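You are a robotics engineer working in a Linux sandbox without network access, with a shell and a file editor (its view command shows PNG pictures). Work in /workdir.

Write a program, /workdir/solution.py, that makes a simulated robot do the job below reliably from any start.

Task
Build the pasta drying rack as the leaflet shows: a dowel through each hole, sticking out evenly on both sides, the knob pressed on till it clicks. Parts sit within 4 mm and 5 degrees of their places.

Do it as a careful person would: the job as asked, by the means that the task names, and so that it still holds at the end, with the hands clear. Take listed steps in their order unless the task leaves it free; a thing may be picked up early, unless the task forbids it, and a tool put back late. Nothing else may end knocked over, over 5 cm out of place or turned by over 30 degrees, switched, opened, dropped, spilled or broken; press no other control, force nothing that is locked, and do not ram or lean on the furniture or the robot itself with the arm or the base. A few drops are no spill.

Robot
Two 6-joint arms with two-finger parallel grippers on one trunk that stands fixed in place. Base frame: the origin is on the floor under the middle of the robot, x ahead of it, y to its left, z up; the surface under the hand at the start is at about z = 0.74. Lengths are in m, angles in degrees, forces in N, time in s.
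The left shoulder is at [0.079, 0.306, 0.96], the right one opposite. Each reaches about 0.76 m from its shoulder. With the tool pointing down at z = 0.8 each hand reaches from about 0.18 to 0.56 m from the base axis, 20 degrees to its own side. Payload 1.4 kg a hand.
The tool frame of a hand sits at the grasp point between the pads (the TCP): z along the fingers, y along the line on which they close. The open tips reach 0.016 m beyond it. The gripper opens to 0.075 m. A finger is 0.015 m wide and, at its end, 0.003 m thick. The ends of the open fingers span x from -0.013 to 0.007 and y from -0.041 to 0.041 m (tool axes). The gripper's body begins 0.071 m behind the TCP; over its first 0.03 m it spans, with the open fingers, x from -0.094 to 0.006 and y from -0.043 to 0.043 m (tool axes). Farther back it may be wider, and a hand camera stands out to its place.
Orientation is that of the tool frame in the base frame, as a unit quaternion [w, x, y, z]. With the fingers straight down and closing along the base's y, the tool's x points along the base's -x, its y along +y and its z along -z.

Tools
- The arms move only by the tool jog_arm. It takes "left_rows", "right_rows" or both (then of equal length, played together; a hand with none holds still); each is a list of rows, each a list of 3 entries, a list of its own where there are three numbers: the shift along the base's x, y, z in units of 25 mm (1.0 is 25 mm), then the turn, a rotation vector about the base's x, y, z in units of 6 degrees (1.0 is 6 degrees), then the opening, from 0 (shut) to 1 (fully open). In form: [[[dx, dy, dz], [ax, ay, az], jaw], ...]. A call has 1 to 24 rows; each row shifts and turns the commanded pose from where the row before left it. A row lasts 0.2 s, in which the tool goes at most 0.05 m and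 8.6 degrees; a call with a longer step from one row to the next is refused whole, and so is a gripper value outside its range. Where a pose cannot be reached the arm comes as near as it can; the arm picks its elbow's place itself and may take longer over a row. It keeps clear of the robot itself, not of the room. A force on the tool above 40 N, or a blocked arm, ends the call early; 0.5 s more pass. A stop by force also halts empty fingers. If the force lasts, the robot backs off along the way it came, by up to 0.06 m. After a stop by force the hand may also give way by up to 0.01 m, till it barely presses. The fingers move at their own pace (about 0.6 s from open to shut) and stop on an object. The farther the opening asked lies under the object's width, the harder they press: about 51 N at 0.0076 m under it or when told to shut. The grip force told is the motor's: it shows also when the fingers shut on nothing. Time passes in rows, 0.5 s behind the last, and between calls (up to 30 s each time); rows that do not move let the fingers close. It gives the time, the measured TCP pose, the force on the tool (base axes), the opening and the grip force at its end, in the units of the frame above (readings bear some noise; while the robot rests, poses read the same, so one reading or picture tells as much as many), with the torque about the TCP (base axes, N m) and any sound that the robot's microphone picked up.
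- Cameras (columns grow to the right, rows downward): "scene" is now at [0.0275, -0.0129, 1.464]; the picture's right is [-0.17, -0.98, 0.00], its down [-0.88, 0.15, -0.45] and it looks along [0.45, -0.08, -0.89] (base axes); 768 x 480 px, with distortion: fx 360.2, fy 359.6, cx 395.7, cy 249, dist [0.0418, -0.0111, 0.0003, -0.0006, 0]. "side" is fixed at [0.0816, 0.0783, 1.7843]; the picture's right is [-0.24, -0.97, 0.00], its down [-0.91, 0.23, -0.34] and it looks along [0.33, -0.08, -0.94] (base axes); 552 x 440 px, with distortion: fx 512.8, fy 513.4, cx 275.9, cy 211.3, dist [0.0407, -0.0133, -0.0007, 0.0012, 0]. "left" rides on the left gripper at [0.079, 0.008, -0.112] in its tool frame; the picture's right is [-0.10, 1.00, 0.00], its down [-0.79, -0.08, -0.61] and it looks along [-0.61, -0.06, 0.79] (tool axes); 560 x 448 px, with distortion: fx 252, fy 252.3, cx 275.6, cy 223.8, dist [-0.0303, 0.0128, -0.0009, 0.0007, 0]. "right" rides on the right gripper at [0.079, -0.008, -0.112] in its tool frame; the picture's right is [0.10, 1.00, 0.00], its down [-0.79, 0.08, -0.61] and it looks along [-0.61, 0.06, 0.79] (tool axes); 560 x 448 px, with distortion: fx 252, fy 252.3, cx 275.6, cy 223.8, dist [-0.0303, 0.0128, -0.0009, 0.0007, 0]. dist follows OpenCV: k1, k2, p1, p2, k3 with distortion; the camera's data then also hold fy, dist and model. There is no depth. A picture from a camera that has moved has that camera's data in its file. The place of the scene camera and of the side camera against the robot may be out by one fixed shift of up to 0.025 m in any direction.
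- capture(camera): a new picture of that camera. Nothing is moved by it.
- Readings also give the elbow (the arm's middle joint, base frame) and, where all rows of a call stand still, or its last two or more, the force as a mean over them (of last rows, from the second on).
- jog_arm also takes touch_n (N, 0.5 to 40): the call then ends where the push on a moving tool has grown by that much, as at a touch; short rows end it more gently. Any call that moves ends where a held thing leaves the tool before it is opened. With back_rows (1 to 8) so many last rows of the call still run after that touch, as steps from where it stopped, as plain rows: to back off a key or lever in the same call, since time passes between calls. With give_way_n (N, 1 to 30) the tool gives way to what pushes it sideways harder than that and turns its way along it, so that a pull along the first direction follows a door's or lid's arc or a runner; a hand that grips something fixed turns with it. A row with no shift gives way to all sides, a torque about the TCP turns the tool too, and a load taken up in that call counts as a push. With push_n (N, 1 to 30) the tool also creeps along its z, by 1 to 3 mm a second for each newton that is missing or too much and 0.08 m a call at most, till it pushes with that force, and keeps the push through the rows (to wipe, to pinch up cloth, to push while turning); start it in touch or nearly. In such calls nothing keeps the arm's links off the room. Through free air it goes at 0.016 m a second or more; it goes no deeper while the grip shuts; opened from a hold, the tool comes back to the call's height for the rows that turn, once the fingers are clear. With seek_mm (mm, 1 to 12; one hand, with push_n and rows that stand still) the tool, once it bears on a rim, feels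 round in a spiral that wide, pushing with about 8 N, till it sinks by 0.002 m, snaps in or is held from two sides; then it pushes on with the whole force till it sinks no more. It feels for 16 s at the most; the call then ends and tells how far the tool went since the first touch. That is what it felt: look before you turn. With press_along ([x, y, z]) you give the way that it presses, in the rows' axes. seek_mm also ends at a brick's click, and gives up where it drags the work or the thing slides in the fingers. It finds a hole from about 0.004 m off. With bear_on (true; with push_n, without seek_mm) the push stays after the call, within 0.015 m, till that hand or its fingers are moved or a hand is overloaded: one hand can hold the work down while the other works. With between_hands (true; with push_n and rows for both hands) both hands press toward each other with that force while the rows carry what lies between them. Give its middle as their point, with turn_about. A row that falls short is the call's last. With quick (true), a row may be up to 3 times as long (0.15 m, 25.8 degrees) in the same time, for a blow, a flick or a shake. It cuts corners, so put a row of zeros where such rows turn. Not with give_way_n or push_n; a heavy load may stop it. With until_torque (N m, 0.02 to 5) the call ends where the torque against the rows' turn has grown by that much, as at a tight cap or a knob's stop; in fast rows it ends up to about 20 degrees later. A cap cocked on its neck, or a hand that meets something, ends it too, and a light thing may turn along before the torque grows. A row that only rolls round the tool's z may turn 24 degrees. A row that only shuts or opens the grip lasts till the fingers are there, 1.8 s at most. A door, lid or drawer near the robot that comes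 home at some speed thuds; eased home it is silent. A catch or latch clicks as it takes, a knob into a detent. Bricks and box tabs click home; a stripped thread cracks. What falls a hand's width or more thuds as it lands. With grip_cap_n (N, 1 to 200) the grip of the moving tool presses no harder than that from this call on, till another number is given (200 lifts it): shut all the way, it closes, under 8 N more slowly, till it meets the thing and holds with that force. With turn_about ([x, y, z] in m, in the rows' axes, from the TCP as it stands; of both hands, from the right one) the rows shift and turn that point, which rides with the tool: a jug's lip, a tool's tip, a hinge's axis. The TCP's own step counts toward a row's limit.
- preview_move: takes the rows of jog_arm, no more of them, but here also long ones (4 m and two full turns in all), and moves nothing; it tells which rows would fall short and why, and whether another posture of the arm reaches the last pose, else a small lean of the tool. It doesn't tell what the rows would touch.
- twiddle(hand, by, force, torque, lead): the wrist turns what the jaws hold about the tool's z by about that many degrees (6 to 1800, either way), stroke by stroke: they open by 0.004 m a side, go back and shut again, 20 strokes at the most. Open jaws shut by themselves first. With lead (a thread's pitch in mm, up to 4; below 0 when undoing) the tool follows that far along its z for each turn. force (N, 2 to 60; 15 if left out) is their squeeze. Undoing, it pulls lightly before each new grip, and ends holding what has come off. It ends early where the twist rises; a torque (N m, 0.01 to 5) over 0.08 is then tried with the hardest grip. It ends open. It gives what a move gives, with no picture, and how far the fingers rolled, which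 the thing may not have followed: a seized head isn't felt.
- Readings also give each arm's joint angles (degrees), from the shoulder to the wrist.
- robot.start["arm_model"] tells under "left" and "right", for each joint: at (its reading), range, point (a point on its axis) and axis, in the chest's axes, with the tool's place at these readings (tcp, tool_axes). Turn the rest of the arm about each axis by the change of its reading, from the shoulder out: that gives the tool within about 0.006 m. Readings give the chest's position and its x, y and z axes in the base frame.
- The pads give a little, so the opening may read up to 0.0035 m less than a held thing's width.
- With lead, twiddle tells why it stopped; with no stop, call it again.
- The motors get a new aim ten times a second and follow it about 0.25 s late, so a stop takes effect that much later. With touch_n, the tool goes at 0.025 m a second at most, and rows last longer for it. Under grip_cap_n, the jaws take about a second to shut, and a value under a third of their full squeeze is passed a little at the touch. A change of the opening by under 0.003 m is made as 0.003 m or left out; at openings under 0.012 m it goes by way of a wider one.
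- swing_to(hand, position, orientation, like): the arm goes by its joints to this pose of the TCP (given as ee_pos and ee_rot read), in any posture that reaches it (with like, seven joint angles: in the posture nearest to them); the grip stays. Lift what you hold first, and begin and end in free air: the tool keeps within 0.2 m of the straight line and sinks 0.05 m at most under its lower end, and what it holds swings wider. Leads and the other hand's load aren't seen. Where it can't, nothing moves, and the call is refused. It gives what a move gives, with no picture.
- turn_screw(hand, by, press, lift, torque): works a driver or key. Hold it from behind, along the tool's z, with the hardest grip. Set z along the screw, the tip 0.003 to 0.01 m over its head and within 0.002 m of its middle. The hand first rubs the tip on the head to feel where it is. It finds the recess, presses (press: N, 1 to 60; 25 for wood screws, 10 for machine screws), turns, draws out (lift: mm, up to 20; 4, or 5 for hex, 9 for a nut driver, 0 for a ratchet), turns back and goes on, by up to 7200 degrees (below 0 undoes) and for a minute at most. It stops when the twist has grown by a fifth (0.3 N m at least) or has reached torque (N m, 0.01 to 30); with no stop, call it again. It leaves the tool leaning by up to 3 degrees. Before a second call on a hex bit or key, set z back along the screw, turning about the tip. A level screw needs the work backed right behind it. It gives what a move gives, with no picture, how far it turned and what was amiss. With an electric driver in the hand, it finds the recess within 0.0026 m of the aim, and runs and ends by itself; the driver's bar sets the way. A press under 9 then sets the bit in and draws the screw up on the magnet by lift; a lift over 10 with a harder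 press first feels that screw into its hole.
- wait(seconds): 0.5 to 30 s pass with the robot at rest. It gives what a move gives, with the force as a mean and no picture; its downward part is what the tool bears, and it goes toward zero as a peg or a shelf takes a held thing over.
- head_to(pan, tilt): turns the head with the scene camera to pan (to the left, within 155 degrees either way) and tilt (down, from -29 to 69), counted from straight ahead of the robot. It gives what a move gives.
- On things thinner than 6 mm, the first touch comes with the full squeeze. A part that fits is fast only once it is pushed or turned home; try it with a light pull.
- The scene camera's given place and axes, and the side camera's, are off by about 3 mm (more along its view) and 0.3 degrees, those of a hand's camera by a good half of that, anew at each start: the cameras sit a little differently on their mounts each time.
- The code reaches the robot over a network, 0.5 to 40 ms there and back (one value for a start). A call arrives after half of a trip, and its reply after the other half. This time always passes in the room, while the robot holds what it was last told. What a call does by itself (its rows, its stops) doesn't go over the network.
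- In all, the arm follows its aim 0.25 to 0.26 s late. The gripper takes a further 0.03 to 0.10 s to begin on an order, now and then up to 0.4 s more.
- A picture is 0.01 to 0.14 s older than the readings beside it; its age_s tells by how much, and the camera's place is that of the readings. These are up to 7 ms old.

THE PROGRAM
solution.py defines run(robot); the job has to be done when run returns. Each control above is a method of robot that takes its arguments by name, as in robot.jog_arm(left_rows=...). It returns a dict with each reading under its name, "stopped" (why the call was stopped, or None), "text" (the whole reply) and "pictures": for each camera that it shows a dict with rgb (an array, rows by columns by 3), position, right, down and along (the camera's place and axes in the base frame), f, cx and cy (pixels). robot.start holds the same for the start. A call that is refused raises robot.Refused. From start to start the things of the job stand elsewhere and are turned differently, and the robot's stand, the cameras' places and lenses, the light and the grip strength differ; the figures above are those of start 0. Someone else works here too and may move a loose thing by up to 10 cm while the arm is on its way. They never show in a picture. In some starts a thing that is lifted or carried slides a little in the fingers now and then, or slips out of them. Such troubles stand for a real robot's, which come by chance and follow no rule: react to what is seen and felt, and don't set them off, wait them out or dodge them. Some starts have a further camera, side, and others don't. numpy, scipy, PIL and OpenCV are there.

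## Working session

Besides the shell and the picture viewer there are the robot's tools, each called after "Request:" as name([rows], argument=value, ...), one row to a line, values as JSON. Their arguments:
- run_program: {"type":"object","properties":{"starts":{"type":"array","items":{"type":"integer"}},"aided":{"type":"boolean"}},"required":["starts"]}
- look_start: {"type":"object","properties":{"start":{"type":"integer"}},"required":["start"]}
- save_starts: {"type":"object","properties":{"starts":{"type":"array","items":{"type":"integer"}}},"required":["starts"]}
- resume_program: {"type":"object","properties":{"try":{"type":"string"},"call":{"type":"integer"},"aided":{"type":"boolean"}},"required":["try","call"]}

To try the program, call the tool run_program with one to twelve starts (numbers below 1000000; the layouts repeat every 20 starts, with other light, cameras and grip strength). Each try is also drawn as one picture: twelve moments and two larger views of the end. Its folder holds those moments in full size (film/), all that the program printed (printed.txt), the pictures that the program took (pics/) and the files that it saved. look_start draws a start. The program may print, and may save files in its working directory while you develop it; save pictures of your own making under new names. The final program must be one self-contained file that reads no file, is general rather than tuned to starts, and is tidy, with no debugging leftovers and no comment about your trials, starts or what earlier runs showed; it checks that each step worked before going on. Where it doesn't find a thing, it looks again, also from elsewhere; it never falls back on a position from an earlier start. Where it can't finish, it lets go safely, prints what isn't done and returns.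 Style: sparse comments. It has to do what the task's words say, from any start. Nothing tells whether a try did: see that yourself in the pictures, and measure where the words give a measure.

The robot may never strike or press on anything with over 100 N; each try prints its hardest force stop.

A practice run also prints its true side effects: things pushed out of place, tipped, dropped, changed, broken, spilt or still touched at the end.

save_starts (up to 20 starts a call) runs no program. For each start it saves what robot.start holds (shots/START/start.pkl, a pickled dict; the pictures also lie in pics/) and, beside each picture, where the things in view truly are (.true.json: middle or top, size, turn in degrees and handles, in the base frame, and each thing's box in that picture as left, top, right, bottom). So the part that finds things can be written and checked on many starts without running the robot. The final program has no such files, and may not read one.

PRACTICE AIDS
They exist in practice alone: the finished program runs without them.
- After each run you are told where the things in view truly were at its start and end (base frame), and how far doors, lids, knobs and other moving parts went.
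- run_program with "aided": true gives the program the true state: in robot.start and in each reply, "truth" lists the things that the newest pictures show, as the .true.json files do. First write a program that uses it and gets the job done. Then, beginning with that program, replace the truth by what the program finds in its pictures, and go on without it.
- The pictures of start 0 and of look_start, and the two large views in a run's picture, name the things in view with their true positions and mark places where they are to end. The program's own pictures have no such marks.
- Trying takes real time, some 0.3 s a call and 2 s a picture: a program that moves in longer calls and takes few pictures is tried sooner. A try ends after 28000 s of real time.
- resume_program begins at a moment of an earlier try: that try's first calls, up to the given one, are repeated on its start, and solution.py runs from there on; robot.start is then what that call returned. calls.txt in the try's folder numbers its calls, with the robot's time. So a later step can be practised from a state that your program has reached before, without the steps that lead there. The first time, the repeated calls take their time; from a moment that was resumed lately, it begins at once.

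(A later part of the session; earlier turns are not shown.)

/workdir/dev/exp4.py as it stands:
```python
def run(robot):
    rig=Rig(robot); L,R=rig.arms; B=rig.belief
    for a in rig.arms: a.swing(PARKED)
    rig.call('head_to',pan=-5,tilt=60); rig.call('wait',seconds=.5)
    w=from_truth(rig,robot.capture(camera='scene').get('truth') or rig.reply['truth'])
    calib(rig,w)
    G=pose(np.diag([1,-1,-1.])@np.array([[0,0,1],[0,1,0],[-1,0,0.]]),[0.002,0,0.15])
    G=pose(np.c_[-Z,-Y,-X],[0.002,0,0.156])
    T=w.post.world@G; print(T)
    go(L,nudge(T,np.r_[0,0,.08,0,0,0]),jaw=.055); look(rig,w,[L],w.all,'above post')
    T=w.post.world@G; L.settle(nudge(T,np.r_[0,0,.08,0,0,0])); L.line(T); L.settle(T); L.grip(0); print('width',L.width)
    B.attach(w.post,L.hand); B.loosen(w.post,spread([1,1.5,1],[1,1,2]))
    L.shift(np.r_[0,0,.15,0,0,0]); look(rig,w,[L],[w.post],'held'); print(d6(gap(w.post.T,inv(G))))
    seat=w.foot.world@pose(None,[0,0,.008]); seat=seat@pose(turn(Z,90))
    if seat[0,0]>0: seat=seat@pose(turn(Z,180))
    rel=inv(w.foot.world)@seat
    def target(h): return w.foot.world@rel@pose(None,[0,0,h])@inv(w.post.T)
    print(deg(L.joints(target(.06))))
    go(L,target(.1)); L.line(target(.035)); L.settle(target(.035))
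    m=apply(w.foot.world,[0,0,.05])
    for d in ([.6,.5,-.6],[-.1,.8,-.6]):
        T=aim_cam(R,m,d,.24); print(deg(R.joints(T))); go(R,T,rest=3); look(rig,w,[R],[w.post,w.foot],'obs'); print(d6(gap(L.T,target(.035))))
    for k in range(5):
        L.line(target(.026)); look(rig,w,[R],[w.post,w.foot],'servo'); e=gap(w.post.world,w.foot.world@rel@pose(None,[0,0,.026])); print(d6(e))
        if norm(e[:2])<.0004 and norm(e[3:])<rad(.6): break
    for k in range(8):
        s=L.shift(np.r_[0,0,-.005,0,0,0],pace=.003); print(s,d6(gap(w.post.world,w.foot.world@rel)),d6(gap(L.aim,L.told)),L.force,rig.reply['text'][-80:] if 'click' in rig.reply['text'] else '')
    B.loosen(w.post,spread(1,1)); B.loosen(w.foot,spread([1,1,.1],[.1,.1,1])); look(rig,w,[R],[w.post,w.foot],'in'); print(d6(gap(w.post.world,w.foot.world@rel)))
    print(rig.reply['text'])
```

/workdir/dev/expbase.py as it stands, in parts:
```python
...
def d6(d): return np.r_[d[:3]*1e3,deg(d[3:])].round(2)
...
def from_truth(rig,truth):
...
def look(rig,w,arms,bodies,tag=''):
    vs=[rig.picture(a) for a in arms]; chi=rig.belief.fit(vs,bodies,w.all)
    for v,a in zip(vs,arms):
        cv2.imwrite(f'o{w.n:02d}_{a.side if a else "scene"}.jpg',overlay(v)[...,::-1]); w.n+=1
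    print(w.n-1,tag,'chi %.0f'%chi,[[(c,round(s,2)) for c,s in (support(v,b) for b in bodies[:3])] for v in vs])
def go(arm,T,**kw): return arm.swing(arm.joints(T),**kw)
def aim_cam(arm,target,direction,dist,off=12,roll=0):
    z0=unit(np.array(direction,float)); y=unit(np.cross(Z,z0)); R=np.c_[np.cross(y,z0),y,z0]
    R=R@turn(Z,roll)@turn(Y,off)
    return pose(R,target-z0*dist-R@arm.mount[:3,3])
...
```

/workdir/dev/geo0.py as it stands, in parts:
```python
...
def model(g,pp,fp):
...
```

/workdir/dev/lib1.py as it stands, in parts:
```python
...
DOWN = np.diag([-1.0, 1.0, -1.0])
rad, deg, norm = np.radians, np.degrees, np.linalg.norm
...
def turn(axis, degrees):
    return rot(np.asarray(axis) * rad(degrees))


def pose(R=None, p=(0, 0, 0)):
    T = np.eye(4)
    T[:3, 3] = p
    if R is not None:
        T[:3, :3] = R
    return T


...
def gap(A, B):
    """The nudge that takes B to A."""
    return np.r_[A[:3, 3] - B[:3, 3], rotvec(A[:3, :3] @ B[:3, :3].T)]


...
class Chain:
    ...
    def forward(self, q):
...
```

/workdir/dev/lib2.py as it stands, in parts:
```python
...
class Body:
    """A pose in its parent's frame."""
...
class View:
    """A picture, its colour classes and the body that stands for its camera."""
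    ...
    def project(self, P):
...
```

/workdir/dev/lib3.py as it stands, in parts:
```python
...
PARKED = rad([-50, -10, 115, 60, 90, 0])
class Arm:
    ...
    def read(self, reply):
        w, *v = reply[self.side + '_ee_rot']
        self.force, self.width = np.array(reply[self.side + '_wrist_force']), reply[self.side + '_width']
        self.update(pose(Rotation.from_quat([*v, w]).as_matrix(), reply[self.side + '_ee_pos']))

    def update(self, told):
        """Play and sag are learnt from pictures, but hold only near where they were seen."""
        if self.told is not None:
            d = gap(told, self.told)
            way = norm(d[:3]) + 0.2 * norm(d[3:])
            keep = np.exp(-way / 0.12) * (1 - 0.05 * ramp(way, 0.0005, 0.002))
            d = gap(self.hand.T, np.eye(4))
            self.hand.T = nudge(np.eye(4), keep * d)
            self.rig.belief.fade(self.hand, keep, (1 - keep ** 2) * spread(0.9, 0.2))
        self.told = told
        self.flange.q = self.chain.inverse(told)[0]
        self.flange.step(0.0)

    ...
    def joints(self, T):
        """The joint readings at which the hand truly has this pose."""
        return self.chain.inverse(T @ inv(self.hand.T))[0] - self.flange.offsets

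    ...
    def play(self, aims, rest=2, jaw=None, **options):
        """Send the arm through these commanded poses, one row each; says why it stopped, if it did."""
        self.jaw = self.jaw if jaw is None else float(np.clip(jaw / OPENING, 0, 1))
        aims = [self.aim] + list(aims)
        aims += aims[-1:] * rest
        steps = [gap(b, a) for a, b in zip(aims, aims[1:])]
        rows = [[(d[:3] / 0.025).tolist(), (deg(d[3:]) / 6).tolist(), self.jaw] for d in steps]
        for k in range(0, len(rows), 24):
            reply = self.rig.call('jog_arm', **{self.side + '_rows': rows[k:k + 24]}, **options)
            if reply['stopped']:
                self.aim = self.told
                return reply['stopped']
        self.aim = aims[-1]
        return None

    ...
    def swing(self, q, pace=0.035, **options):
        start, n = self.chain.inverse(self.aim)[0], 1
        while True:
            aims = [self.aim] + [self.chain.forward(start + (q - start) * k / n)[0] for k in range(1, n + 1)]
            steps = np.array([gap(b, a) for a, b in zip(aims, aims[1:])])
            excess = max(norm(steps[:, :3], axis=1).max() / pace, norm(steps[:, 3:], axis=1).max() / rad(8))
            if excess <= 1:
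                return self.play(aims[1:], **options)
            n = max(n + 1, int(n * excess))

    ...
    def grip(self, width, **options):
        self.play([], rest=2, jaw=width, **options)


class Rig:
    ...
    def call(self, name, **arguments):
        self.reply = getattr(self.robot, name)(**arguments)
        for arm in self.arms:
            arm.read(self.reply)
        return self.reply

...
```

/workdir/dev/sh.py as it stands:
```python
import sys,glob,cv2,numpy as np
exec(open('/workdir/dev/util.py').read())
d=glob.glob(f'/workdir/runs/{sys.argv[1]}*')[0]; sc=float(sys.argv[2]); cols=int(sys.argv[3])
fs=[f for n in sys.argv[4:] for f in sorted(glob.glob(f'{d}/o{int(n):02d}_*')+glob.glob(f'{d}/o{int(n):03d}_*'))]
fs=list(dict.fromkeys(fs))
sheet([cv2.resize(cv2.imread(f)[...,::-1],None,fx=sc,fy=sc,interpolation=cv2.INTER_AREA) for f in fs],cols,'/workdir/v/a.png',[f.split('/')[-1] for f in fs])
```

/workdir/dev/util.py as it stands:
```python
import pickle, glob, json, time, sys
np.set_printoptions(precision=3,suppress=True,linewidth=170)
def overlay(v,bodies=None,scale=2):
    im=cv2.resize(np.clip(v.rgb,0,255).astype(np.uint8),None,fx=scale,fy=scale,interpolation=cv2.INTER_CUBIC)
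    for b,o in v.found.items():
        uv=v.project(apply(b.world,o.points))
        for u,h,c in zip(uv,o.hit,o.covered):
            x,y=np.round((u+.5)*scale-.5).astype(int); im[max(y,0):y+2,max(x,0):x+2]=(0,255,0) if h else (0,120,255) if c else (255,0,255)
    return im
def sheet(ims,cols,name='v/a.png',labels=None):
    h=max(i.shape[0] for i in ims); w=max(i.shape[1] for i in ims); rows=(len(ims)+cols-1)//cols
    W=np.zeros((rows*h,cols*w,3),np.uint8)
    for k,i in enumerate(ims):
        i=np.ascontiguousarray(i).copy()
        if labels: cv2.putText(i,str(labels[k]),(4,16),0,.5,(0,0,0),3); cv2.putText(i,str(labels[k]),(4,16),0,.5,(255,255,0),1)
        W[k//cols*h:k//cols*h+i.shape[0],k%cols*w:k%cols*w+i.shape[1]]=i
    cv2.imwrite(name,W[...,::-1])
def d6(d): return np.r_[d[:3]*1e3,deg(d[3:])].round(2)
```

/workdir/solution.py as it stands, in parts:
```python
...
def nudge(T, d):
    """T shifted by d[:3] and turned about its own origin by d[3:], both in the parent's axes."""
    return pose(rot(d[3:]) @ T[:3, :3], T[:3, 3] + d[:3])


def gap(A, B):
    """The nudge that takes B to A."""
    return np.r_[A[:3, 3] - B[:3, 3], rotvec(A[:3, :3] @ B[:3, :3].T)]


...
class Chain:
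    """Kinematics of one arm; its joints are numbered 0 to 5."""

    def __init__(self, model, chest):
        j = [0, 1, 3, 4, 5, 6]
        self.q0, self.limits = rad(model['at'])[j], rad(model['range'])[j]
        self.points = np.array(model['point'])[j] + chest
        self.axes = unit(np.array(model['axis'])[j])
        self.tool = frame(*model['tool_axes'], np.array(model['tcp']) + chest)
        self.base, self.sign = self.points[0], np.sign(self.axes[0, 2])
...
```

View /workdir/runs/008_start8/film.png

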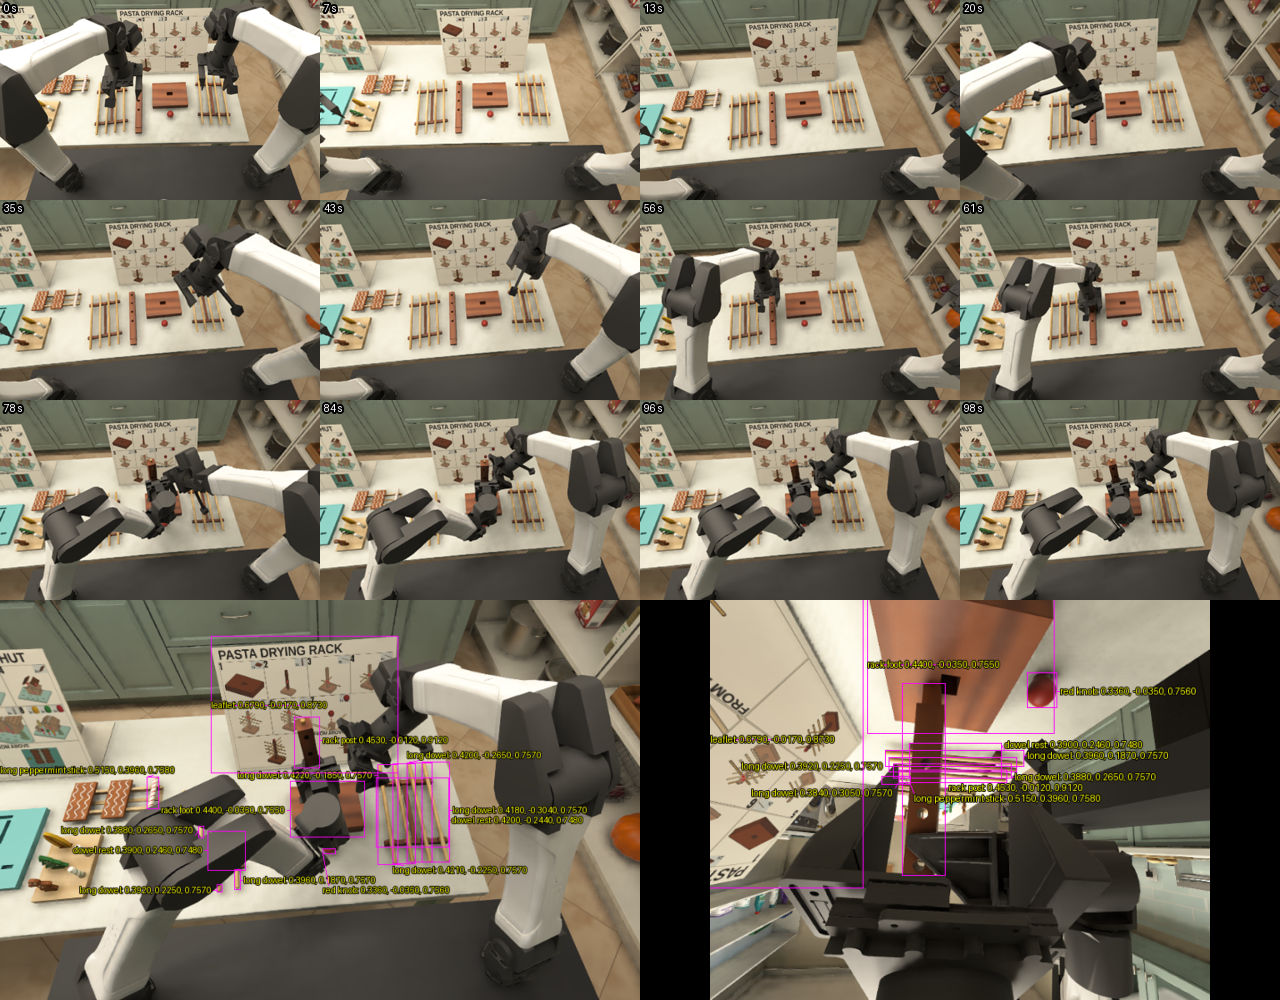

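```bash
cd /workdir; cat > dev/exp5.py <<'E'
def run(robot):
    rig=Rig(robot); L,R=rig.arms; B=rig.belief
    for a in rig.arms: a.swing(PARKED)
    std=set(l.split(':')[0] for l in rig.reply['text'].split('\n'))
    for q in ([50,30,115,-40,130,0],[58,28,120,-60,149,0],[58,35,120,-70,149,0],[58,38,120,-80,155,0],[30,20,140,-60,90,0],[30,20,150,-70,90,0],[30,0,150,30,90,0],[30,10,100,84,90,0],[30,10,100,0,160,0],[30,10,100,0,20,0],[30,10,100,60,20,90],[30,10,100,60,90,110]):
        T=L.chain.forward(rad(q))[0]
        r=L.swing(rad([30,0,100,0,90,0]),rest=1)
        if T[2,3]<.87: print(q,'low',T[:3,3]); 
        d=gap(T,L.aim)
        p=robot.preview_move(left_rows=[[list(d[:3]/.025),list(deg(d[3:])/6),1.0]]); print(q,T[:3,3],p['text'][:300])
        if T[2,3]<.87: continue
        r=L.swing(rad(q),rest=3); print('  ->',r,deg(L.flange.q),d6(gap(L.aim,L.told)),[l for l in rig.reply['text'].split('\n') if l.split(':')[0] not in std and 'allow a turn' not in l])
        L.aim=L.aim
E
cat dev/lib1.py dev/lib2.py dev/lib3.py dev/expbase.py dev/exp5.py > solution.py; python -c "
import solution as s,pickle
st=pickle.load(open('shots/8/start.pkl','rb')); print(st['arm_model']['left'])"
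```

```text
{'at': [30.76, 15.25, 0.0, 90.58, 73.87, 89.69, 30.47], 'range': [[-148.0, 173.0], [-88.0, 118.0], [0.0, 0.0], [2.0, 175.0], [-88.0, 88.0], [2.0, 178.0], [-118.0, 118.0]], 'point': [[0.06, 0.3, -0.0409], [0.0772, 0.2898, 0.0], [0.0772, 0.2898, 0.0], [0.1369, 0.2542, 0.2547], [0.3535, 0.1253, 0.2456], [0.3878, 0.105, 0.1718], [0.3539, 0.1249, 0.1363]], 'axis': [[0.0, 0.0, -1.0], [0.5114, 0.8594, 0.0], [0.0, 0.0, 0.0], [0.5114, 0.8594, 0.0], [0.5114, 0.8594, 0.0], [0.8594, -0.5114, 0.0052], [-0.0016, 0.0073, 1.0]], 'slides': [False, False, False, False, False, False, False], 'tcp': [0.3101, 0.1242, 0.0052], 'tool_axes': [[-1.0, 0.005, -0.0017], [0.005, 1.0, -0.0073], [0.0016, -0.0073, -1.0]]}
```

Request:
run_program(starts=[9])

```text
start 9: the program ran to its end; ended at 79 s after 38 calls; force stops 0; side effects: none; picture: runs/009_start9/film.png
truly, at the start (base frame, m): rack foot middle [0.558, -0.061, 0.755], turned -127.0 degrees; rack post middle [0.493, 0.107, 0.754], turned -95.0 degrees; long dowel middle [0.498, 0.319, 0.757], turned 6.0 degrees; long dowel middle [0.502, 0.279, 0.757], turned 6.0 degrees; long dowel middle [0.483, -0.214, 0.757], turned -5.0 degrees; long dowel middle [0.48, -0.254, 0.757], turned -5.0 degrees; long dowel middle [0.506, 0.239, 0.757], turned 6.0 degrees; long dowel middle [0.511, 0.201, 0.757], turned 6.0 degrees; long dowel middle [0.476, -0.294, 0.757], turned -5.0 degrees; long dowel middle [0.472, -0.332, 0.757], turned -5.0 degrees; red knob middle [0.361, -0.004, 0.756], turned -156.0 degrees; gingerbread man middle [0.395, 0.568, 0.778], turned -90.0 degrees; short peppermint stick middle [0.42, 0.512, 0.769], turned -90.0 degrees; fir tree cookie middle [0.445, 0.568, 0.779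], turned -90.0 degrees; short peppermint stick middle [0.47, 0.512, 0.769], turned -90.0 degrees; dowel rest middle [0.478, -0.273, 0.748], turned -95.0 degrees
truly, at the end (base frame, m): rack foot middle [0.558, -0.061, 0.755], turned -127.0 degrees; rack post middle [0.493, 0.107, 0.754], turned -95.0 degrees; long dowel middle [0.498, 0.319, 0.757], turned 6.0 degrees; long dowel middle [0.502, 0.279, 0.757], turned 6.0 degrees; long dowel middle [0.483, -0.214, 0.757], turned -5.0 degrees; long dowel middle [0.48, -0.254, 0.757], turned -5.0 degrees; long dowel middle [0.506, 0.239, 0.757], turned 6.0 degrees; long dowel middle [0.511, 0.201, 0.757], turned 6.0 degrees; long dowel middle [0.476, -0.294, 0.757], turned -5.0 degrees; long dowel middle [0.472, -0.332, 0.757], turned -5.0 degrees; red knob middle [0.361, -0.004, 0.756], turned -156.0 degrees; dowel rest middle [0.504, 0.26, 0.748], turned -84.0 degrees; dowel rest middle [0.478, -0.273, 0.748], turned -95.0 degrees; leaflet middle [0.776, 0.031, 0.873], turned -90.0 degrees; long peppermint stick middle [0.615, 0.396, 0.758], turned -90.0 degrees
[50, 30, 115, -40, 130, 0] [ 0.48 -0.03  0.93] every row is in reach
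  -> None [ 49.81  29.84 115.27 -39.86 129.37   0.38] [ 0.19 -0.36  1.12  0.29 -0.34  0.34] []
[58, 28, 120, -60, 149, 0] [ 0.44 -0.04  0.98] every row is in reach
  -> None [ 58.05  27.74 120.   -59.59 148.61   0.13] [ 0.45  1.24 -0.98 -0.   -0.07  0.44] []
[58, 35, 120, -70, 149, 0] [ 0.44 -0.04  0.95] every row is in reach
  -> None [ 57.93  35.01 120.08 -69.88 148.74  -0.19] [-0.21 -0.15  0.85 -0.37 -0.1   0.19] []
[58, 38, 120, -80, 155, 0] [ 0.44 -0.03  0.95] every row is in reach
  -> None [ 57.8   37.98 120.19 -79.71 154.41   0.36] [-0.94 -0.05  1.22 -0.09 -0.1   0.41] []
[30, 20, 140, -60, 90, 0] [0.48 0.06 0.91] every row is in reach
  -> None [ 30.18  19.35 140.09 -59.26  90.31  -0.  ] [ 1.18  0.04 -1.71 -0.14 -0.12 -0.12] []
[30, 20, 150, -70, 90, 0] [0.44 0.08 0.89] every row is in reach
  -> None [ 30.13  19.88 150.13 -69.83  90.26  -0.01] [ 0.79 -0.19  0.53 -0.14 -0.12 -0.12] []
[30, 0, 150, 30, 90, 0] low [0.19 0.22 0.8 ]
[30, 0, 150, 30, 90, 0] [0.19 0.22 0.8 ] left hand would fall short: row 1 (row 1: the arm would meet the robot's body; short by 0.046 m and 8.0 degrees; no clear posture reaches the last pose from here)
[30, 10, 100, 84, 90, 0] [0.25 0.19 0.97] every row is in reach
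  -> None [30.12  9.96 99.91 83.87 89.77 -0.16] [-0.29  1.32 -0.14  0.36  0.1   0.23] []
[30, 10, 100, 0, 160, 0] [0.51 0.22 1.11] every row is in reach
  -> None [ 30.23   9.83  99.82   0.24 159.76   0.01] [ 0.25  2.16 -1.61  0.14  0.06  0.46] []
[30, 10, 100, 0, 20, 0] [ 0.35 -0.05  1.11] every row is in reach
  -> None [30.03  9.97 99.59 -0.41 20.22  0.51] [-1.25  0.89 -3.49  0.27  0.28 -0.24] []
[30, 10, 100, 60, 20, 90] [ 0.26 -0.01  1.1 ] every row is in reach
  -> None [ 29.96   9.72 100.43  59.02  20.33  90.14] [-0.46 -0.04  1.05  0.07  0.77 -0.14] []
[30, 10, 100, 60, 90, 110] [0.36 0.08 0.96] every row is in reach
  -> None [ 30.17   9.69 100.62  59.17  90.07 109.73] [0.23 1.18 0.61 0.17 0.52 0.43] []
```

```bash
cd /workdir; cat >> dev/expbase.py <<'E'
_call=Rig.call
STD=('time','left_','right_','chest','head pan','left joints allow','right joints allow')
def _logged(self,name,**kw):
    r=_call(self,name,**kw); odd=[l for l in r['text'].split('\n') if not l.startswith(STD)]
    if odd or r['stopped']: print('   !!',r['stopped'],odd,[k for k in r if not k.startswith(STD) and k not in('text','stopped','pictures','truth')])
    return r
Rig.call=_logged
def tool_down(p,yaw=0,tilt=0): return pose(turn(Z,yaw)@turn(Y,-tilt)@DOWN,p)
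def calib(rig,w):
    for a in rig.arms: a.swing(PARKED)
    look(rig,w,[None],w.all,'scene')
    for a in rig.arms:
        c=w.foot.place-a.chain.base; az=deg(np.arctan2(c[1],c[0]))*a.chain.sign
        for q in([az,10,95,50,90,0],[az-5,20,85,55,70,-50],[az-10,20,85,45,100,50],[az,-15,120,15,90,10]):
            a.swing(rad(q),rest=3); look(rig,w,[a],w.all,'cal')
        print(deg(a.flange.offsets),d6(gap(a.eye.T,a.mount)))
        a.swing(PARKED)
E
python - <<'E'
s=open('/workdir/dev/exp4.py').read()
s=s.replace("for d in ([.6,.5,-.6],[-.1,.8,-.6]):","for d in ([.8,.2,-.6],[.3,.8,-.6]):").replace("aim_cam(R,m,d,.24)","aim_cam(R,m,d,.26)")
open('/workdir/dev/exp4.py','w').write(s)
E
cat dev/lib1.py dev/lib2.py dev/lib3.py dev/expbase.py dev/exp4.py > solution.py
```

```text
(no output)
```

Request:
run_program(starts=[9], aided=true)

```text
start 9: the program ran to its end; ended at 96 s after 65 calls; force stops 0; side effects: rack post is still touched; picture: runs/010_start9/film.png
truly, at the start (base frame, m): rack foot middle [0.558, -0.061, 0.755], turned -127.0 degrees; rack post middle [0.493, 0.107, 0.754], turned -95.0 degrees; long dowel middle [0.498, 0.319, 0.757], turned 6.0 degrees; long dowel middle [0.502, 0.279, 0.757], turned 6.0 degrees; long dowel middle [0.483, -0.214, 0.757], turned -5.0 degrees; long dowel middle [0.48, -0.254, 0.757], turned -5.0 degrees; long dowel middle [0.506, 0.239, 0.757], turned 6.0 degrees; long dowel middle [0.511, 0.201, 0.757], turned 6.0 degrees; long dowel middle [0.476, -0.294, 0.757], turned -5.0 degrees; long dowel middle [0.472, -0.332, 0.757], turned -5.0 degrees; red knob middle [0.361, -0.004, 0.756], turned -156.0 degrees; gingerbread man middle [0.395, 0.568, 0.778], turned -90.0 degrees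; short peppermint stick middle [0.42, 0.512, 0.769], turned -90.0 degrees; fir tree cookie middle [0.445, 0.568, 0.779], turned -90.0 degrees; short peppermint stick middle [0.47, 0.512, 0.769], turned -90.0 degrees; dowel rest middle [0.478, -0.273, 0.748], turned -95.0 degrees
truly, at the end (base frame, m): rack foot middle [0.559, -0.063, 0.755], turned -128.0 degrees; rack post middle [0.555, -0.06, 0.897], turned -129.0 degrees; long dowel middle [0.498, 0.319, 0.757], turned 6.0 degrees; long dowel middle [0.502, 0.279, 0.757], turned 6.0 degrees; long dowel middle [0.483, -0.214, 0.757], turned -5.0 degrees; long dowel middle [0.48, -0.254, 0.757], turned -5.0 degrees; long dowel middle [0.506, 0.239, 0.757], turned 6.0 degrees; long dowel middle [0.511, 0.201, 0.757], turned 6.0 degrees; long dowel middle [0.476, -0.294, 0.757], turned -5.0 degrees; long dowel middle [0.472, -0.332, 0.757], turned -5.0 degrees; red knob middle [0.361, -0.004, 0.756], turned -156.0 degrees; dowel rest middle [0.478, -0.273, 0.748], turned -95.0 degrees; leaflet middle [0.776, 0.031, 0.873], turned -90.0 degrees; dowel rest middle [0.504, 0.26, 0.748], turned -84.0 degrees
an']
10 held chi 7 [[(107, 0.97)]]
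[ 3.48 -0.7  -0.06  0.05  0.14  0.08]
[ 36.03  36.65 106.54 -55.08  88.88   1.13]
[ 31.36  23.79  99.61  17.74 102.06   9.14]
11 obs chi 21 [[(15, 0.09), (43, 0.48)]]
[10.3  14.25 -0.57  0.08  0.49  3.48]
[ 12.33  34.91  81.68  39.01  55.68 -53.17]
12 obs chi 25 [[(24, 0.11), (84, 0.95)]]
[-1.63  0.64 -4.59  1.27  0.64 -0.14]
13 servo chi 1 [[(19, 0.09), (79, 0.98)]]
[ 2.45 -1.61  6.34 -0.74 -0.52  0.32]
14 servo chi 2 [[(23, 0.11), (76, 0.99)]]
[ 0.91 -0.55  1.8  -0.35 -0.18  0.23]
15 servo chi 2 [[(23, 0.11), (75, 1.0)]]
[ 0.2  -1.08  0.37 -0.3  -0.04  0.34]
16 servo chi 1 [[(31, 0.14), (68, 1.0)]]
[-0.73  1.01 -1.4   0.11  0.2   0.01]
17 servo chi 1 [[(26, 0.11), (67, 0.99)]]
[-1.06  0.9  -1.29  0.24  0.16  0.05]
None [-1.41  0.61 20.22  0.29  0.32 -0.11] [11.5  -2.64 91.34 -1.28 -1.93  0.06] [-1.7  1.1  0.2] 
None [-0.78  1.11 15.13  0.27  0.25  0.07] [11.1  -3.24 91.44 -1.25 -1.85 -0.12] [-3.9  2.6  0.5] 
None [-0.96  0.49 10.64  0.27  0.25  0.07] [11.3  -2.64 90.94 -1.25 -1.85 -0.12] [-3.7  3.2  1. ] 
None [0.   0.53 8.35 0.2  0.02 0.04] [11.   -2.94 88.24 -1.17 -1.62 -0.1 ] [-1.5  0.1  4.4] 
None [ 1.76 -1.41  7.88 -0.36 -0.65  0.05] [11.2  -2.64 83.74 -0.6  -0.96 -0.1 ] [-2.3  1.6  4.9] 
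None [ 4.41 -3.53  6.85 -0.92 -1.31  0.06] [10.5  -2.14 79.84 -0.03 -0.3  -0.11] [-1.9  1.5  4.7] 
None [ 7.39 -6.49  5.88 -1.45 -2.16 -0.01] [10.   -0.74 75.94  0.51  0.54 -0.05] [-3.4  2.8  5. ] 
None [10.55 -8.47  5.05 -1.96 -2.93  0.05] [ 9.1  -0.24 71.94  1.04  1.3  -0.11] [-2.3  1.6  5.8] 
18 in chi 6 [[(24, 0.12), (69, 0.89)]]
[11.37 -8.82  2.44 -2.61 -4.07  0.39]
time: 96.0
left_ee_pos: [0.5565, -0.0682, 0.9208]
left_ee_rot: [0.697, 0.213, 0.639, -0.246]
left_wrist_force: [-2.3, 1.6, 5.8]
left_mean force: [-3.06, 1.89, 6.41]
left_torque: [0.32, 0.4, 0.02]
left_width: 0.0277
left_finger_force: 52.5
left_joint angles: [35.9, 47.7, 0.0, 106.8, -69.8, 87.9, 1.2]
left_elbow: [0.2339, 0.1739, 1.1381]
right_ee_pos: [0.5249, -0.133, 0.9001]
right_ee_rot: [0.293, -0.554, 0.754, 0.196]
right_wrist_force: [0.2, -0.1, 0.4]
right_mean force: [-0.74, 0.17, 0.41]
right_torque: [0.0, -0.02, -0.07]
right_width: 0.075
right_finger_force: 0.1
right_joint angles: [12.3, 34.7, 0.0, 81.9, 38.4, 56.1, -52.5]
right_elbow: [0.2259, -0.264, 1.1771]
left joints allow a turn about the tool's z of: [110.0, -110.0]
chest position: [-0.0001, 0.0, 0.9601]
chest axes: [[1.0, 0.0, 0.0001], [0.0, 1.0, 0.0], [-0.0001, 0.0, 1.0]]
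head pan, tilt: [-4.9, 59.9]
```

```bash
cd /workdir; head -24 runs/010_start9/printed.txt | cut -c1-250; python dev/sh.py 010 .5 3 9 10 11 12 17 18
```

```text
0 scene chi 13 [[(143, 0.95), (152, 1.0), (48, 1.0)]]
1 cal chi 54 [[(144, 0.99), (131, 1.0), (43, 0.9)]]
2 cal chi 21 [[(133, 0.98), (0, 0.0), (41, 0.85)]]
3 cal chi 61 [[(98, 0.99), (107, 1.0), (0, 0.0)]]
4 cal chi 11 [[(63, 1.0), (0, 0.0), (0, 0.0)]]
[-0.61  0.61 -0.56  1.88 -0.79 -1.1 ] [ 1.26 -0.19 -1.96  0.12  0.19  0.02]
5 cal chi 47 [[(158, 0.98), (299, 0.97), (37, 0.77)]]
6 cal chi 9 [[(122, 1.0), (314, 0.97), (43, 0.9)]]
7 cal chi 4 [[(42, 0.95), (0, 0.0), (0, 0.0)]]
8 cal chi 6 [[(0, 0.0), (0, 0.0), (0, 0.0)]]
[-0.14 -1.72  1.42 -1.5  -0.65  3.85] [ 1.88 -0.79  0.2  -0.04  0.01  0.06]
[[-1.    0.08  0.    0.51]
 [ 0.08  1.   -0.    0.11]
 [-0.   -0.   -1.    0.76]
 [ 0.    0.    0.    1.  ]]
9 above post chi 20 [[(111, 0.97), (153, 1.0), (0, 0.0)]]
   !! None ['left hand out of reach, approached as far as the arm can: row 1 (row 1: joint 4 at its end (1 is at the shoulder); short by 0.008 m and 0.0 degrees)'] ['left hand out of reach, approached as far as the arm can']
width 0.0277
   !! None ['left hand out of reach, approached as far as the arm can: row 4 (row 4: joint 4 at its end (1 is at the shoulder); short by 0.01 m and 0.0 degrees)'] ['left hand out of reach, approached as far as the arm can']
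10 held chi 7 [[(107, 0.97)]]
[ 3.48 -0.7  -0.06  0.05  0.14  0.08]
[ 36.03  36.65 106.54 -55.08  88.88   1.13]
[ 31.36  23.79  99.61  17.74 102.06   9.14]
11 obs chi 21 [[(15, 0.09), (43, 0.48)]]
```

View /workdir/v/a.png

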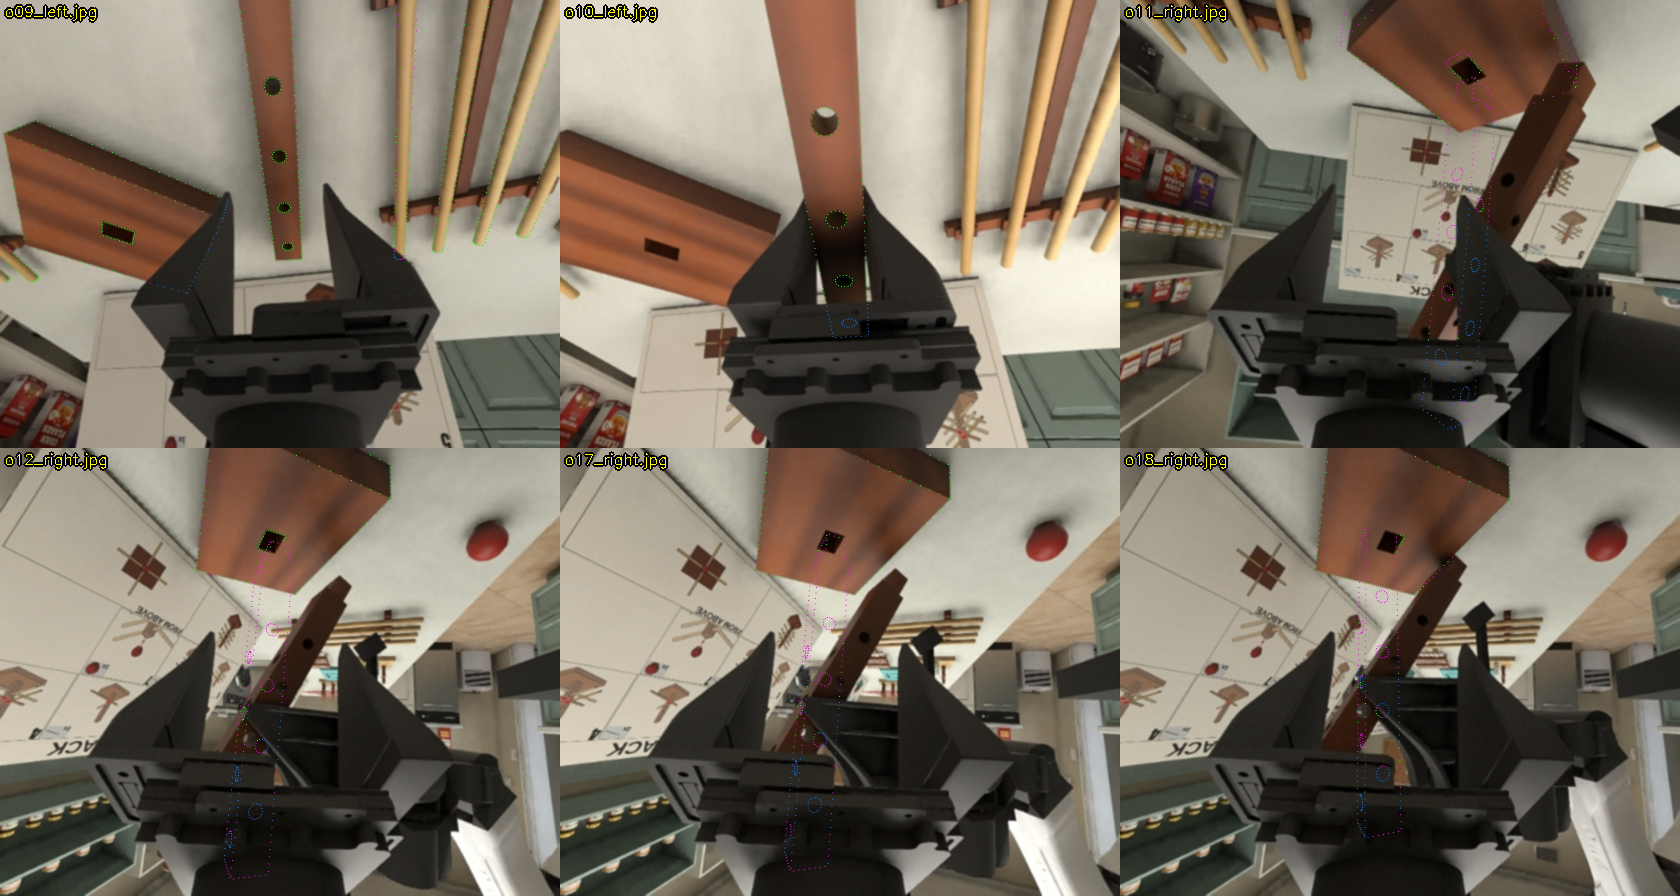

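```bash
cd /workdir; cat > dev/lib1.py <<'E'
import numpy as np
import cv2
from scipy.spatial.transform import Rotation

X, Y, Z = np.eye(3)
DOWN = np.diag([-1.0, 1.0, -1.0])
rad, deg, norm, inv = np.radians, np.degrees, np.linalg.norm, np.linalg.inv


# ---------------------------------------------------------------- poses and kinematics

def unit(v):
    return v / (norm(v, axis=-1, keepdims=True) + 1e-12)


def skew(v):
    return np.array([[0, -v[2], v[1]], [v[2], 0, -v[0]], [-v[1], v[0], 0]])


def rot(w):
    w = np.array(w, float)
    return Rotation.from_rotvec(w.reshape(-1, 3)).as_matrix().reshape(w.shape + (3,))


def rotvec(R):
    return Rotation.from_matrix(R.reshape(-1, 3, 3)).as_rotvec().reshape(R.shape[:-1])


def turn(axis, degrees):
    return rot(np.multiply.outer(rad(degrees), axis))


def flip(R):
    return R.swapaxes(-1, -2)


def pose(R=None, p=(0, 0, 0)):
    R, p = np.eye(3) if R is None else R, np.asarray(p, float)
    T = np.zeros(np.broadcast_shapes(R.shape[:-2], p.shape[:-1]) + (4, 4))
    T[..., :3, :3], T[..., :3, 3], T[..., 3, 3] = R, p, 1
    return T


def shift(p):
    return pose(None, p)


def apply(T, P):
    P = np.asarray(P, float)
    if P.ndim == 1:
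        return T[..., :3, :3] @ P + T[..., :3, 3]
    return P @ flip(T[..., :3, :3]) + T[..., None, :3, 3]


def frame(x, y, z, p):
    u, _, vt = np.linalg.svd(np.c_[x, y, z])
    return pose(u @ vt, p)


def nudge(T, d):
    """T shifted by d[:3] and turned about its own origin by d[3:], both in the parent's axes."""
    return pose(rot(d[..., 3:]) @ T[..., :3, :3], T[..., :3, 3] + d[..., :3])


def gap(A, B):
    """The nudge that takes B to A."""
    return np.concatenate([A[..., :3, 3] - B[..., :3, 3], rotvec(A[..., :3, :3] @ flip(B[..., :3, :3]))], -1)


def wrap(a):
    return (a + np.pi) % (2 * np.pi) - np.pi


class Chain:
    """Kinematics of one arm; its joints are numbered 0 to 5."""

    def __init__(self, model, chest):
        j = [0, 1, 3, 4, 5, 6]
        self.q0, self.limits = rad(model['at'])[j], rad(model['range'])[j]
        self.points = np.array(model['point'])[j] + chest
        self.axes = unit(np.array(model['axis'])[j])
        self.tool = frame(*model['tool_axes'], np.array(model['tcp']) + chest)
        self.base, self.sign = self.points[0], np.sign(self.axes[0, 2])
        T, P, _ = self.forward(rad([0, 0, 90, 0, 90, 0]))
        self.shoulder = P[1] - self.base
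        self.upper, self.fore = norm((P[2] - P[1])[::2]), norm((P[3] - P[2])[::2])
        self.crook = np.arctan2(*(P[3] - P[2])[::-2])
        self.link = P[4, 0] - P[3, 0]
        self.wrist = apply(inv(T), P[3] + self.link * X)

    def forward(self, q):
        """The tool's pose, and a point on each joint's axis with its direction."""
        T, P, A = shift(np.zeros(q.shape[:-1] + (3,))), [], []
        for j, (p, a) in enumerate(zip(self.points, self.axes)):
            P.append(apply(T, p))
            A.append(T[..., :3, :3] @ a)
            d, K = (q[..., j] - self.q0[j])[..., None, None], skew(a)
            R = np.eye(3) + np.sin(d) * K + (1 - np.cos(d)) * (K @ K)
            T = T @ pose(R, p - R @ p)
        return T @ self.tool, np.stack(P, -2), np.stack(A, -2)

    def jacobian(self, q):
        T, P, A = self.forward(q)
        return flip(np.concatenate([np.cross(A, T[..., None, :3, 3] - P), A], -1))

    def inverse(self, T):
        x, y, z = np.moveaxis(apply(T, self.wrist) - self.base, -1, 0)
        yaw = np.arctan2(y, x)
        R = turn(Z, -deg(yaw)) @ T[..., :3, :3]
        pitch, lean = np.arctan2(-R[..., 2, 2], R[..., 0, 2]), np.arcsin(np.clip(R[..., 1, 2], -1, 1))
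        rest = flip(turn(Y, deg(pitch)) @ turn(Z, deg(lean))) @ R
        r = np.hypot(x, y) - self.link * np.cos(pitch) - self.shoulder[0]
        h = z + self.link * np.sin(pitch) - self.shoulder[2]
        bend = np.arccos(np.clip((r * r + h * h - self.upper ** 2 - self.fore ** 2) / (2 * self.upper * self.fore), -1, 1))
        q1 = np.arctan2(r, h) - np.arctan2(self.fore * np.sin(bend), self.upper + self.fore * np.cos(bend))
        q2 = bend + self.crook
        return np.stack([self.sign * yaw, q1, q2, wrap(pitch - q1 - q2 + np.pi / 2), np.pi / 2 - self.sign * lean,
                         self.sign * np.arctan2(rest[..., 1, 0], -rest[..., 2, 0])], -1)

    def margin(self, q):
        """Degrees to the nearest joint limit, straight elbow or folded wrist."""
        m = np.minimum(q - self.limits[:, 0], self.limits[:, 1] - q).min(-1)
        return deg(np.minimum(m, np.minimum(q[..., 2] - self.crook - rad(20), rad(75) - abs(q[..., 4] - np.pi / 2))))
E
sed -i 's/self.chain.inverse(told)\[0\]/self.chain.inverse(told)/; s/self.chain.inverse(T @ inv(self.hand.T))\[0\]/self.chain.inverse(T @ inv(self.hand.T))/; s/self.chain.inverse(self.aim)\[0\]/self.chain.inverse(self.aim)/' dev/lib3.py
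sed -i "s/if reply\['stopped'\]:/if reply['stopped'] or 'out of reach' in reply['text']:/; s/return reply\['stopped'\]/return reply['stopped'] or 'out of reach'/" dev/lib3.py
cat > dev/exp6.py <<'E'
def run(robot):
    rig=Rig(robot); L,R=rig.arms; B=rig.belief
    for a in rig.arms: a.swing(PARKED)
    rig.call('head_to',pan=-5,tilt=60); rig.call('wait',seconds=.5)
    w=from_truth(rig,robot.capture(camera='scene').get('truth') or rig.reply['truth'])
    calib(rig,w); LOG=[]
    def snap(tag):
        pic=robot.capture(camera='right')['pictures']['right']; LOG.append(dict(tag=tag,pic=pic,eye=R.eye.world,T=L.T,P=L.chain.forward(L.flange.q+L.flange.offsets)[1],width=L.width,TR=R.T))
    go(L,tool_down([.36,.1,.93]),jaw=.01)
    c=np.array([.39,.1,1.0]); T=aim_cam(R,c,[0,1,-.05],.3,off=22); print(deg(R.joints(T))); go(R,T,rest=3); snap('side')
    L.grip(.075); snap('side open')
    go(L,tool_down([.36,.1,.93],-90),rest=3); snap('back open'); L.grip(.01); snap('back')
    go(L,tool_down([.36,.1,.93],70),rest=3); snap('front')
    L.swing(PARKED)
    T=aim_cam(R,np.array([.16,.05,.83]),[-.5,.8,-.35],.3,off=20); print(deg(R.joints(T)),R.chain.margin(R.joints(T)))
    if R.chain.margin(R.joints(T))>2: go(R,T,rest=3); snap('slab')
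    R.swing(PARKED); go(L,tool_down([.25,0.05,.95]),jaw=0)
    def reach(T):
        d=gap(T,L.aim); return robot.preview_move(left_rows=[[list(d[:3]/.025),list(deg(d[3:])/6),0.0]])['text']
    for x in(.1,.13):
        for z in(.90,.89,.88,.87): print(x,z,reach(tool_down([x,0.0,z],-70))[:150])
    for z in(.80,.84):
        for x in(.19,.18,.17,.16): print(x,z,reach(pose(turn(Y,35)@DOWN,[x,0.0,z]))[:150])
    pickle.dump(LOG,open('log.pkl','wb'))
E
cat dev/lib1.py dev/lib2.py dev/lib3.py dev/expbase.py dev/exp6.py > solution.py; python - <<'E'
import solution as s,pickle,numpy as np
st=pickle.load(open('/workdir/shots/8/start.pkl','rb'))
for h in('left','right'):
    c=s.Chain(st['arm_model'][h],st['chest position']); q=s.rad([30,10,100,20,80,30])+np.random.randn(5,6)*.2
    print(abs(c.inverse(c.forward(q)[0])-q).max(),c.margin(q),c.jacobian(q).shape,c.inverse(c.forward(q[0])[0])-q[0],c.wrist,c.link,s.deg(c.crook))
E
```

```text
0.00042055160981546713 [47.75 54.34 60.9  55.7  65.62] (5, 6, 6) [-0.  0. -0.  0.  0.  0.] [-0.04 -0.   -0.17] 0.07400766976412754 13.76231977503282
0.00030488706726572445 [42.83 46.95 58.07 54.27 56.07] (5, 6, 6) [ 0.  0. -0.  0. -0.  0.] [-0.04 -0.   -0.17] 0.07399430081773561 13.75576385307542
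```

Request:
run_program(starts=[8], aided=true)

```text
start 8: the program ran to its end; ended at 87 s after 59 calls; force stops 0; side effects: none; picture: runs/011_start8/film.png
truly, at the start (base frame, m): rack foot middle [0.44, -0.035, 0.755], turned -89.0 degrees; rack post middle [0.39, 0.114, 0.754], turned -88.0 degrees; long dowel middle [0.384, 0.305, 0.757], turned 6.0 degrees; long dowel middle [0.388, 0.265, 0.757], turned 6.0 degrees; long dowel middle [0.422, -0.185, 0.757], turned -2.0 degrees; long dowel middle [0.421, -0.225, 0.757], turned -2.0 degrees; long dowel middle [0.392, 0.225, 0.757], turned 6.0 degrees; long dowel middle [0.396, 0.187, 0.757], turned 6.0 degrees; long dowel middle [0.42, -0.265, 0.757], turned -2.0 degrees; long dowel middle [0.418, -0.304, 0.757], turned -2.0 degrees; red knob middle [0.336, -0.035, 0.756], turned 110.0 degrees; dowel rest middle [0.42, -0.244, 0.748], turned -92.0 degrees; dowel rest middle [0.39, 0.246, 0.748], turned -84.0 degrees; leaflet middle [0.679, -0.017, 0.873], turned -89.0 degrees; long peppermint stick middle [0.515, 0.396, 0.758], turned -90.0 degrees; short peppermint stick middle [0.32, 0.512, 0.769], turned -90.0 degrees
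truly, at the end (base frame, m): rack foot middle [0.44, -0.035, 0.755], turned -89.0 degrees; rack post middle [0.39, 0.114, 0.754], turned -88.0 degrees; long dowel middle [0.384, 0.305, 0.757], turned 6.0 degrees; long dowel middle [0.388, 0.265, 0.757], turned 6.0 degrees; long dowel middle [0.422, -0.185, 0.757], turned -2.0 degrees; long dowel middle [0.421, -0.225, 0.757], turned -2.0 degrees; long dowel middle [0.392, 0.225, 0.757], turned 6.0 degrees; long dowel middle [0.396, 0.187, 0.757], turned 6.0 degrees; long dowel middle [0.42, -0.265, 0.757], turned -2.0 degrees; long dowel middle [0.418, -0.304, 0.757], turned -2.0 degrees; red knob middle [0.336, -0.035, 0.756], turned 110.0 degrees; dowel rest middle [0.39, 0.246, 0.748], turned -84.0 degrees; dowel rest middle [0.42, -0.244, 0.748], turned -92.0 degrees; leaflet middle [0.679, -0.017, 0.873], turned -89.0 degrees
0 scene chi 14 [[(144, 0.99), (145, 1.0), (48, 1.0)]]
1 cal chi 13 [[(161, 0.97), (87, 1.0), (43, 0.9)]]
2 cal chi 6 [[(95, 1.0), (0, 0.0), (42, 0.88)]]
3 cal chi 53 [[(29, 1.0), (84, 0.89), (0, 0.0)]]
4 cal chi 7 [[(0, 0.0), (0, 0.0), (0, 0.0)]]
[ 0.12  0.93 -0.76  1.38  1.01  0.29] [-1.13 -1.11  0.17 -0.17  0.09  0.04]
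5 cal chi 22 [[(132, 0.99), (307, 0.98), (38, 0.9)]]
6 cal chi 7 [[(82, 0.98), (309, 0.95), (36, 0.75)]]
7 cal chi 3 [[(18, 1.0), (0, 0.0), (0, 0.0)]]
8 cal chi 0 [[(0, 0.0), (0, 0.0), (0, 0.0)]]
[-0.21 -0.61  0.91 -0.33 -0.21  1.56] [ 1.68  0.12 -0.03 -0.15  0.01  0.01]
[ 18.05   6.07 100.1   40.39  30.48 -54.12]
[ 32.49   1.67 121.99  56.05  40.57 -91.14] 25.569745822027198
0.1 0.9 every row is in reach
0.1 0.89 every row is in reach
0.1 0.88 every row is in reach
0.1 0.87 left hand would fall short: row 1 (row 1: the arm would meet the robot's body; short by 0.014 m and 5.0 degrees; no clear posture reaches the last pos
0.13 0.9 every row is in reach
0.13 0.89 every row is in reach
0.13 0.88 every row is in reach
0.13 0.87 left hand would fall short: row 1 (row 1: the arm would meet the robot's body; short by 0.012 m and 5.0 degrees; no clear posture reaches the last pos
0.19 0.8 every row is in reach
0.18 0.8 every row is in reach
0.17 0.8 left hand would fall short: row 1 (row 1: the arm would meet the robot's body; short by 0.02 m and 4.0 degrees; no clear posture reaches the last pose
0.16 0.8 left hand would fall short: row 1 (row 1: the arm would meet the robot's body; short by 0.038 m and 7.0 degrees; no clear posture reaches the last pos
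0.19 0.84 every row is in reach
0.18 0.84 every row is in reach
0.17 0.84 left hand would fall short: row 1 (row 1: the arm would meet the robot's body; short by 0.016 m and 4.0 degrees; no clear posture reaches the last pos
0.16 0.84 left hand would fall short: row 1 (row 1: the arm would meet the robot's body; short by 0.031 m and 7.0 degrees; no clear posture reaches the last pos
```

```bash
cd /workdir; cat > dev/an6.py <<'E'
for f in('lib1','lib2','util'): exec(open(f'dev/{f}.py').read())
LOG=pickle.load(open(glob.glob('runs/011*/log.pkl')[0],'rb')); ims=[]
for e in LOG:
    v=View(e['pic'],Body(e['eye'])); im=cv2.resize((255*(np.asarray(e['pic']['rgb'])/255)**.55).astype(np.uint8),None,fx=1.4,fy=1.4)
    def pl(P,c):
        uv=(v.project(P)+.5)*1.4-.5; cv2.polylines(im,[np.round(uv*16).astype(np.int32)],False,c,1,cv2.LINE_AA,4)
    t=np.linspace(0,1,20)[:,None]
    if e['tag']=='slab':
        for z in np.arange(.74,.9,.02): pl(np.array([.16,-.1,z])+t*[0,.5,0],(255,0,0) if abs(z-.86)<.001 else (255,255,0))
        for x in (.14,.15,.17): pl(np.array([x,-.1,.86])+t*[0,.5,0],(0,255,255))
    else:
        ax=X if e['tag'].startswith('side') else Y; o=np.zeros(3) if ax is X else -.044*X
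        for z in np.arange(-.24,.03,.02): pl(apply(e['T'],o+z*Z+(t*.24-.12)*ax),(255,0,0) if round(z*100)%10==0 else (255,255,0))
        for x in np.arange(-.12,.121,.02): pl(apply(e['T'],o+x*ax+(t*.26-.24)*Z),(255,0,0) if round(x*100)%10==0 else (255,255,0))
    ims.append(im)
k=[0,1,2,3,4,5]; sheet([ims[i] for i in (0,2,3,5)],2,labels=[LOG[i]['tag'] for i in (0,2,3,5)])
E
python dev/an6.py
```

```text
(no output)
```

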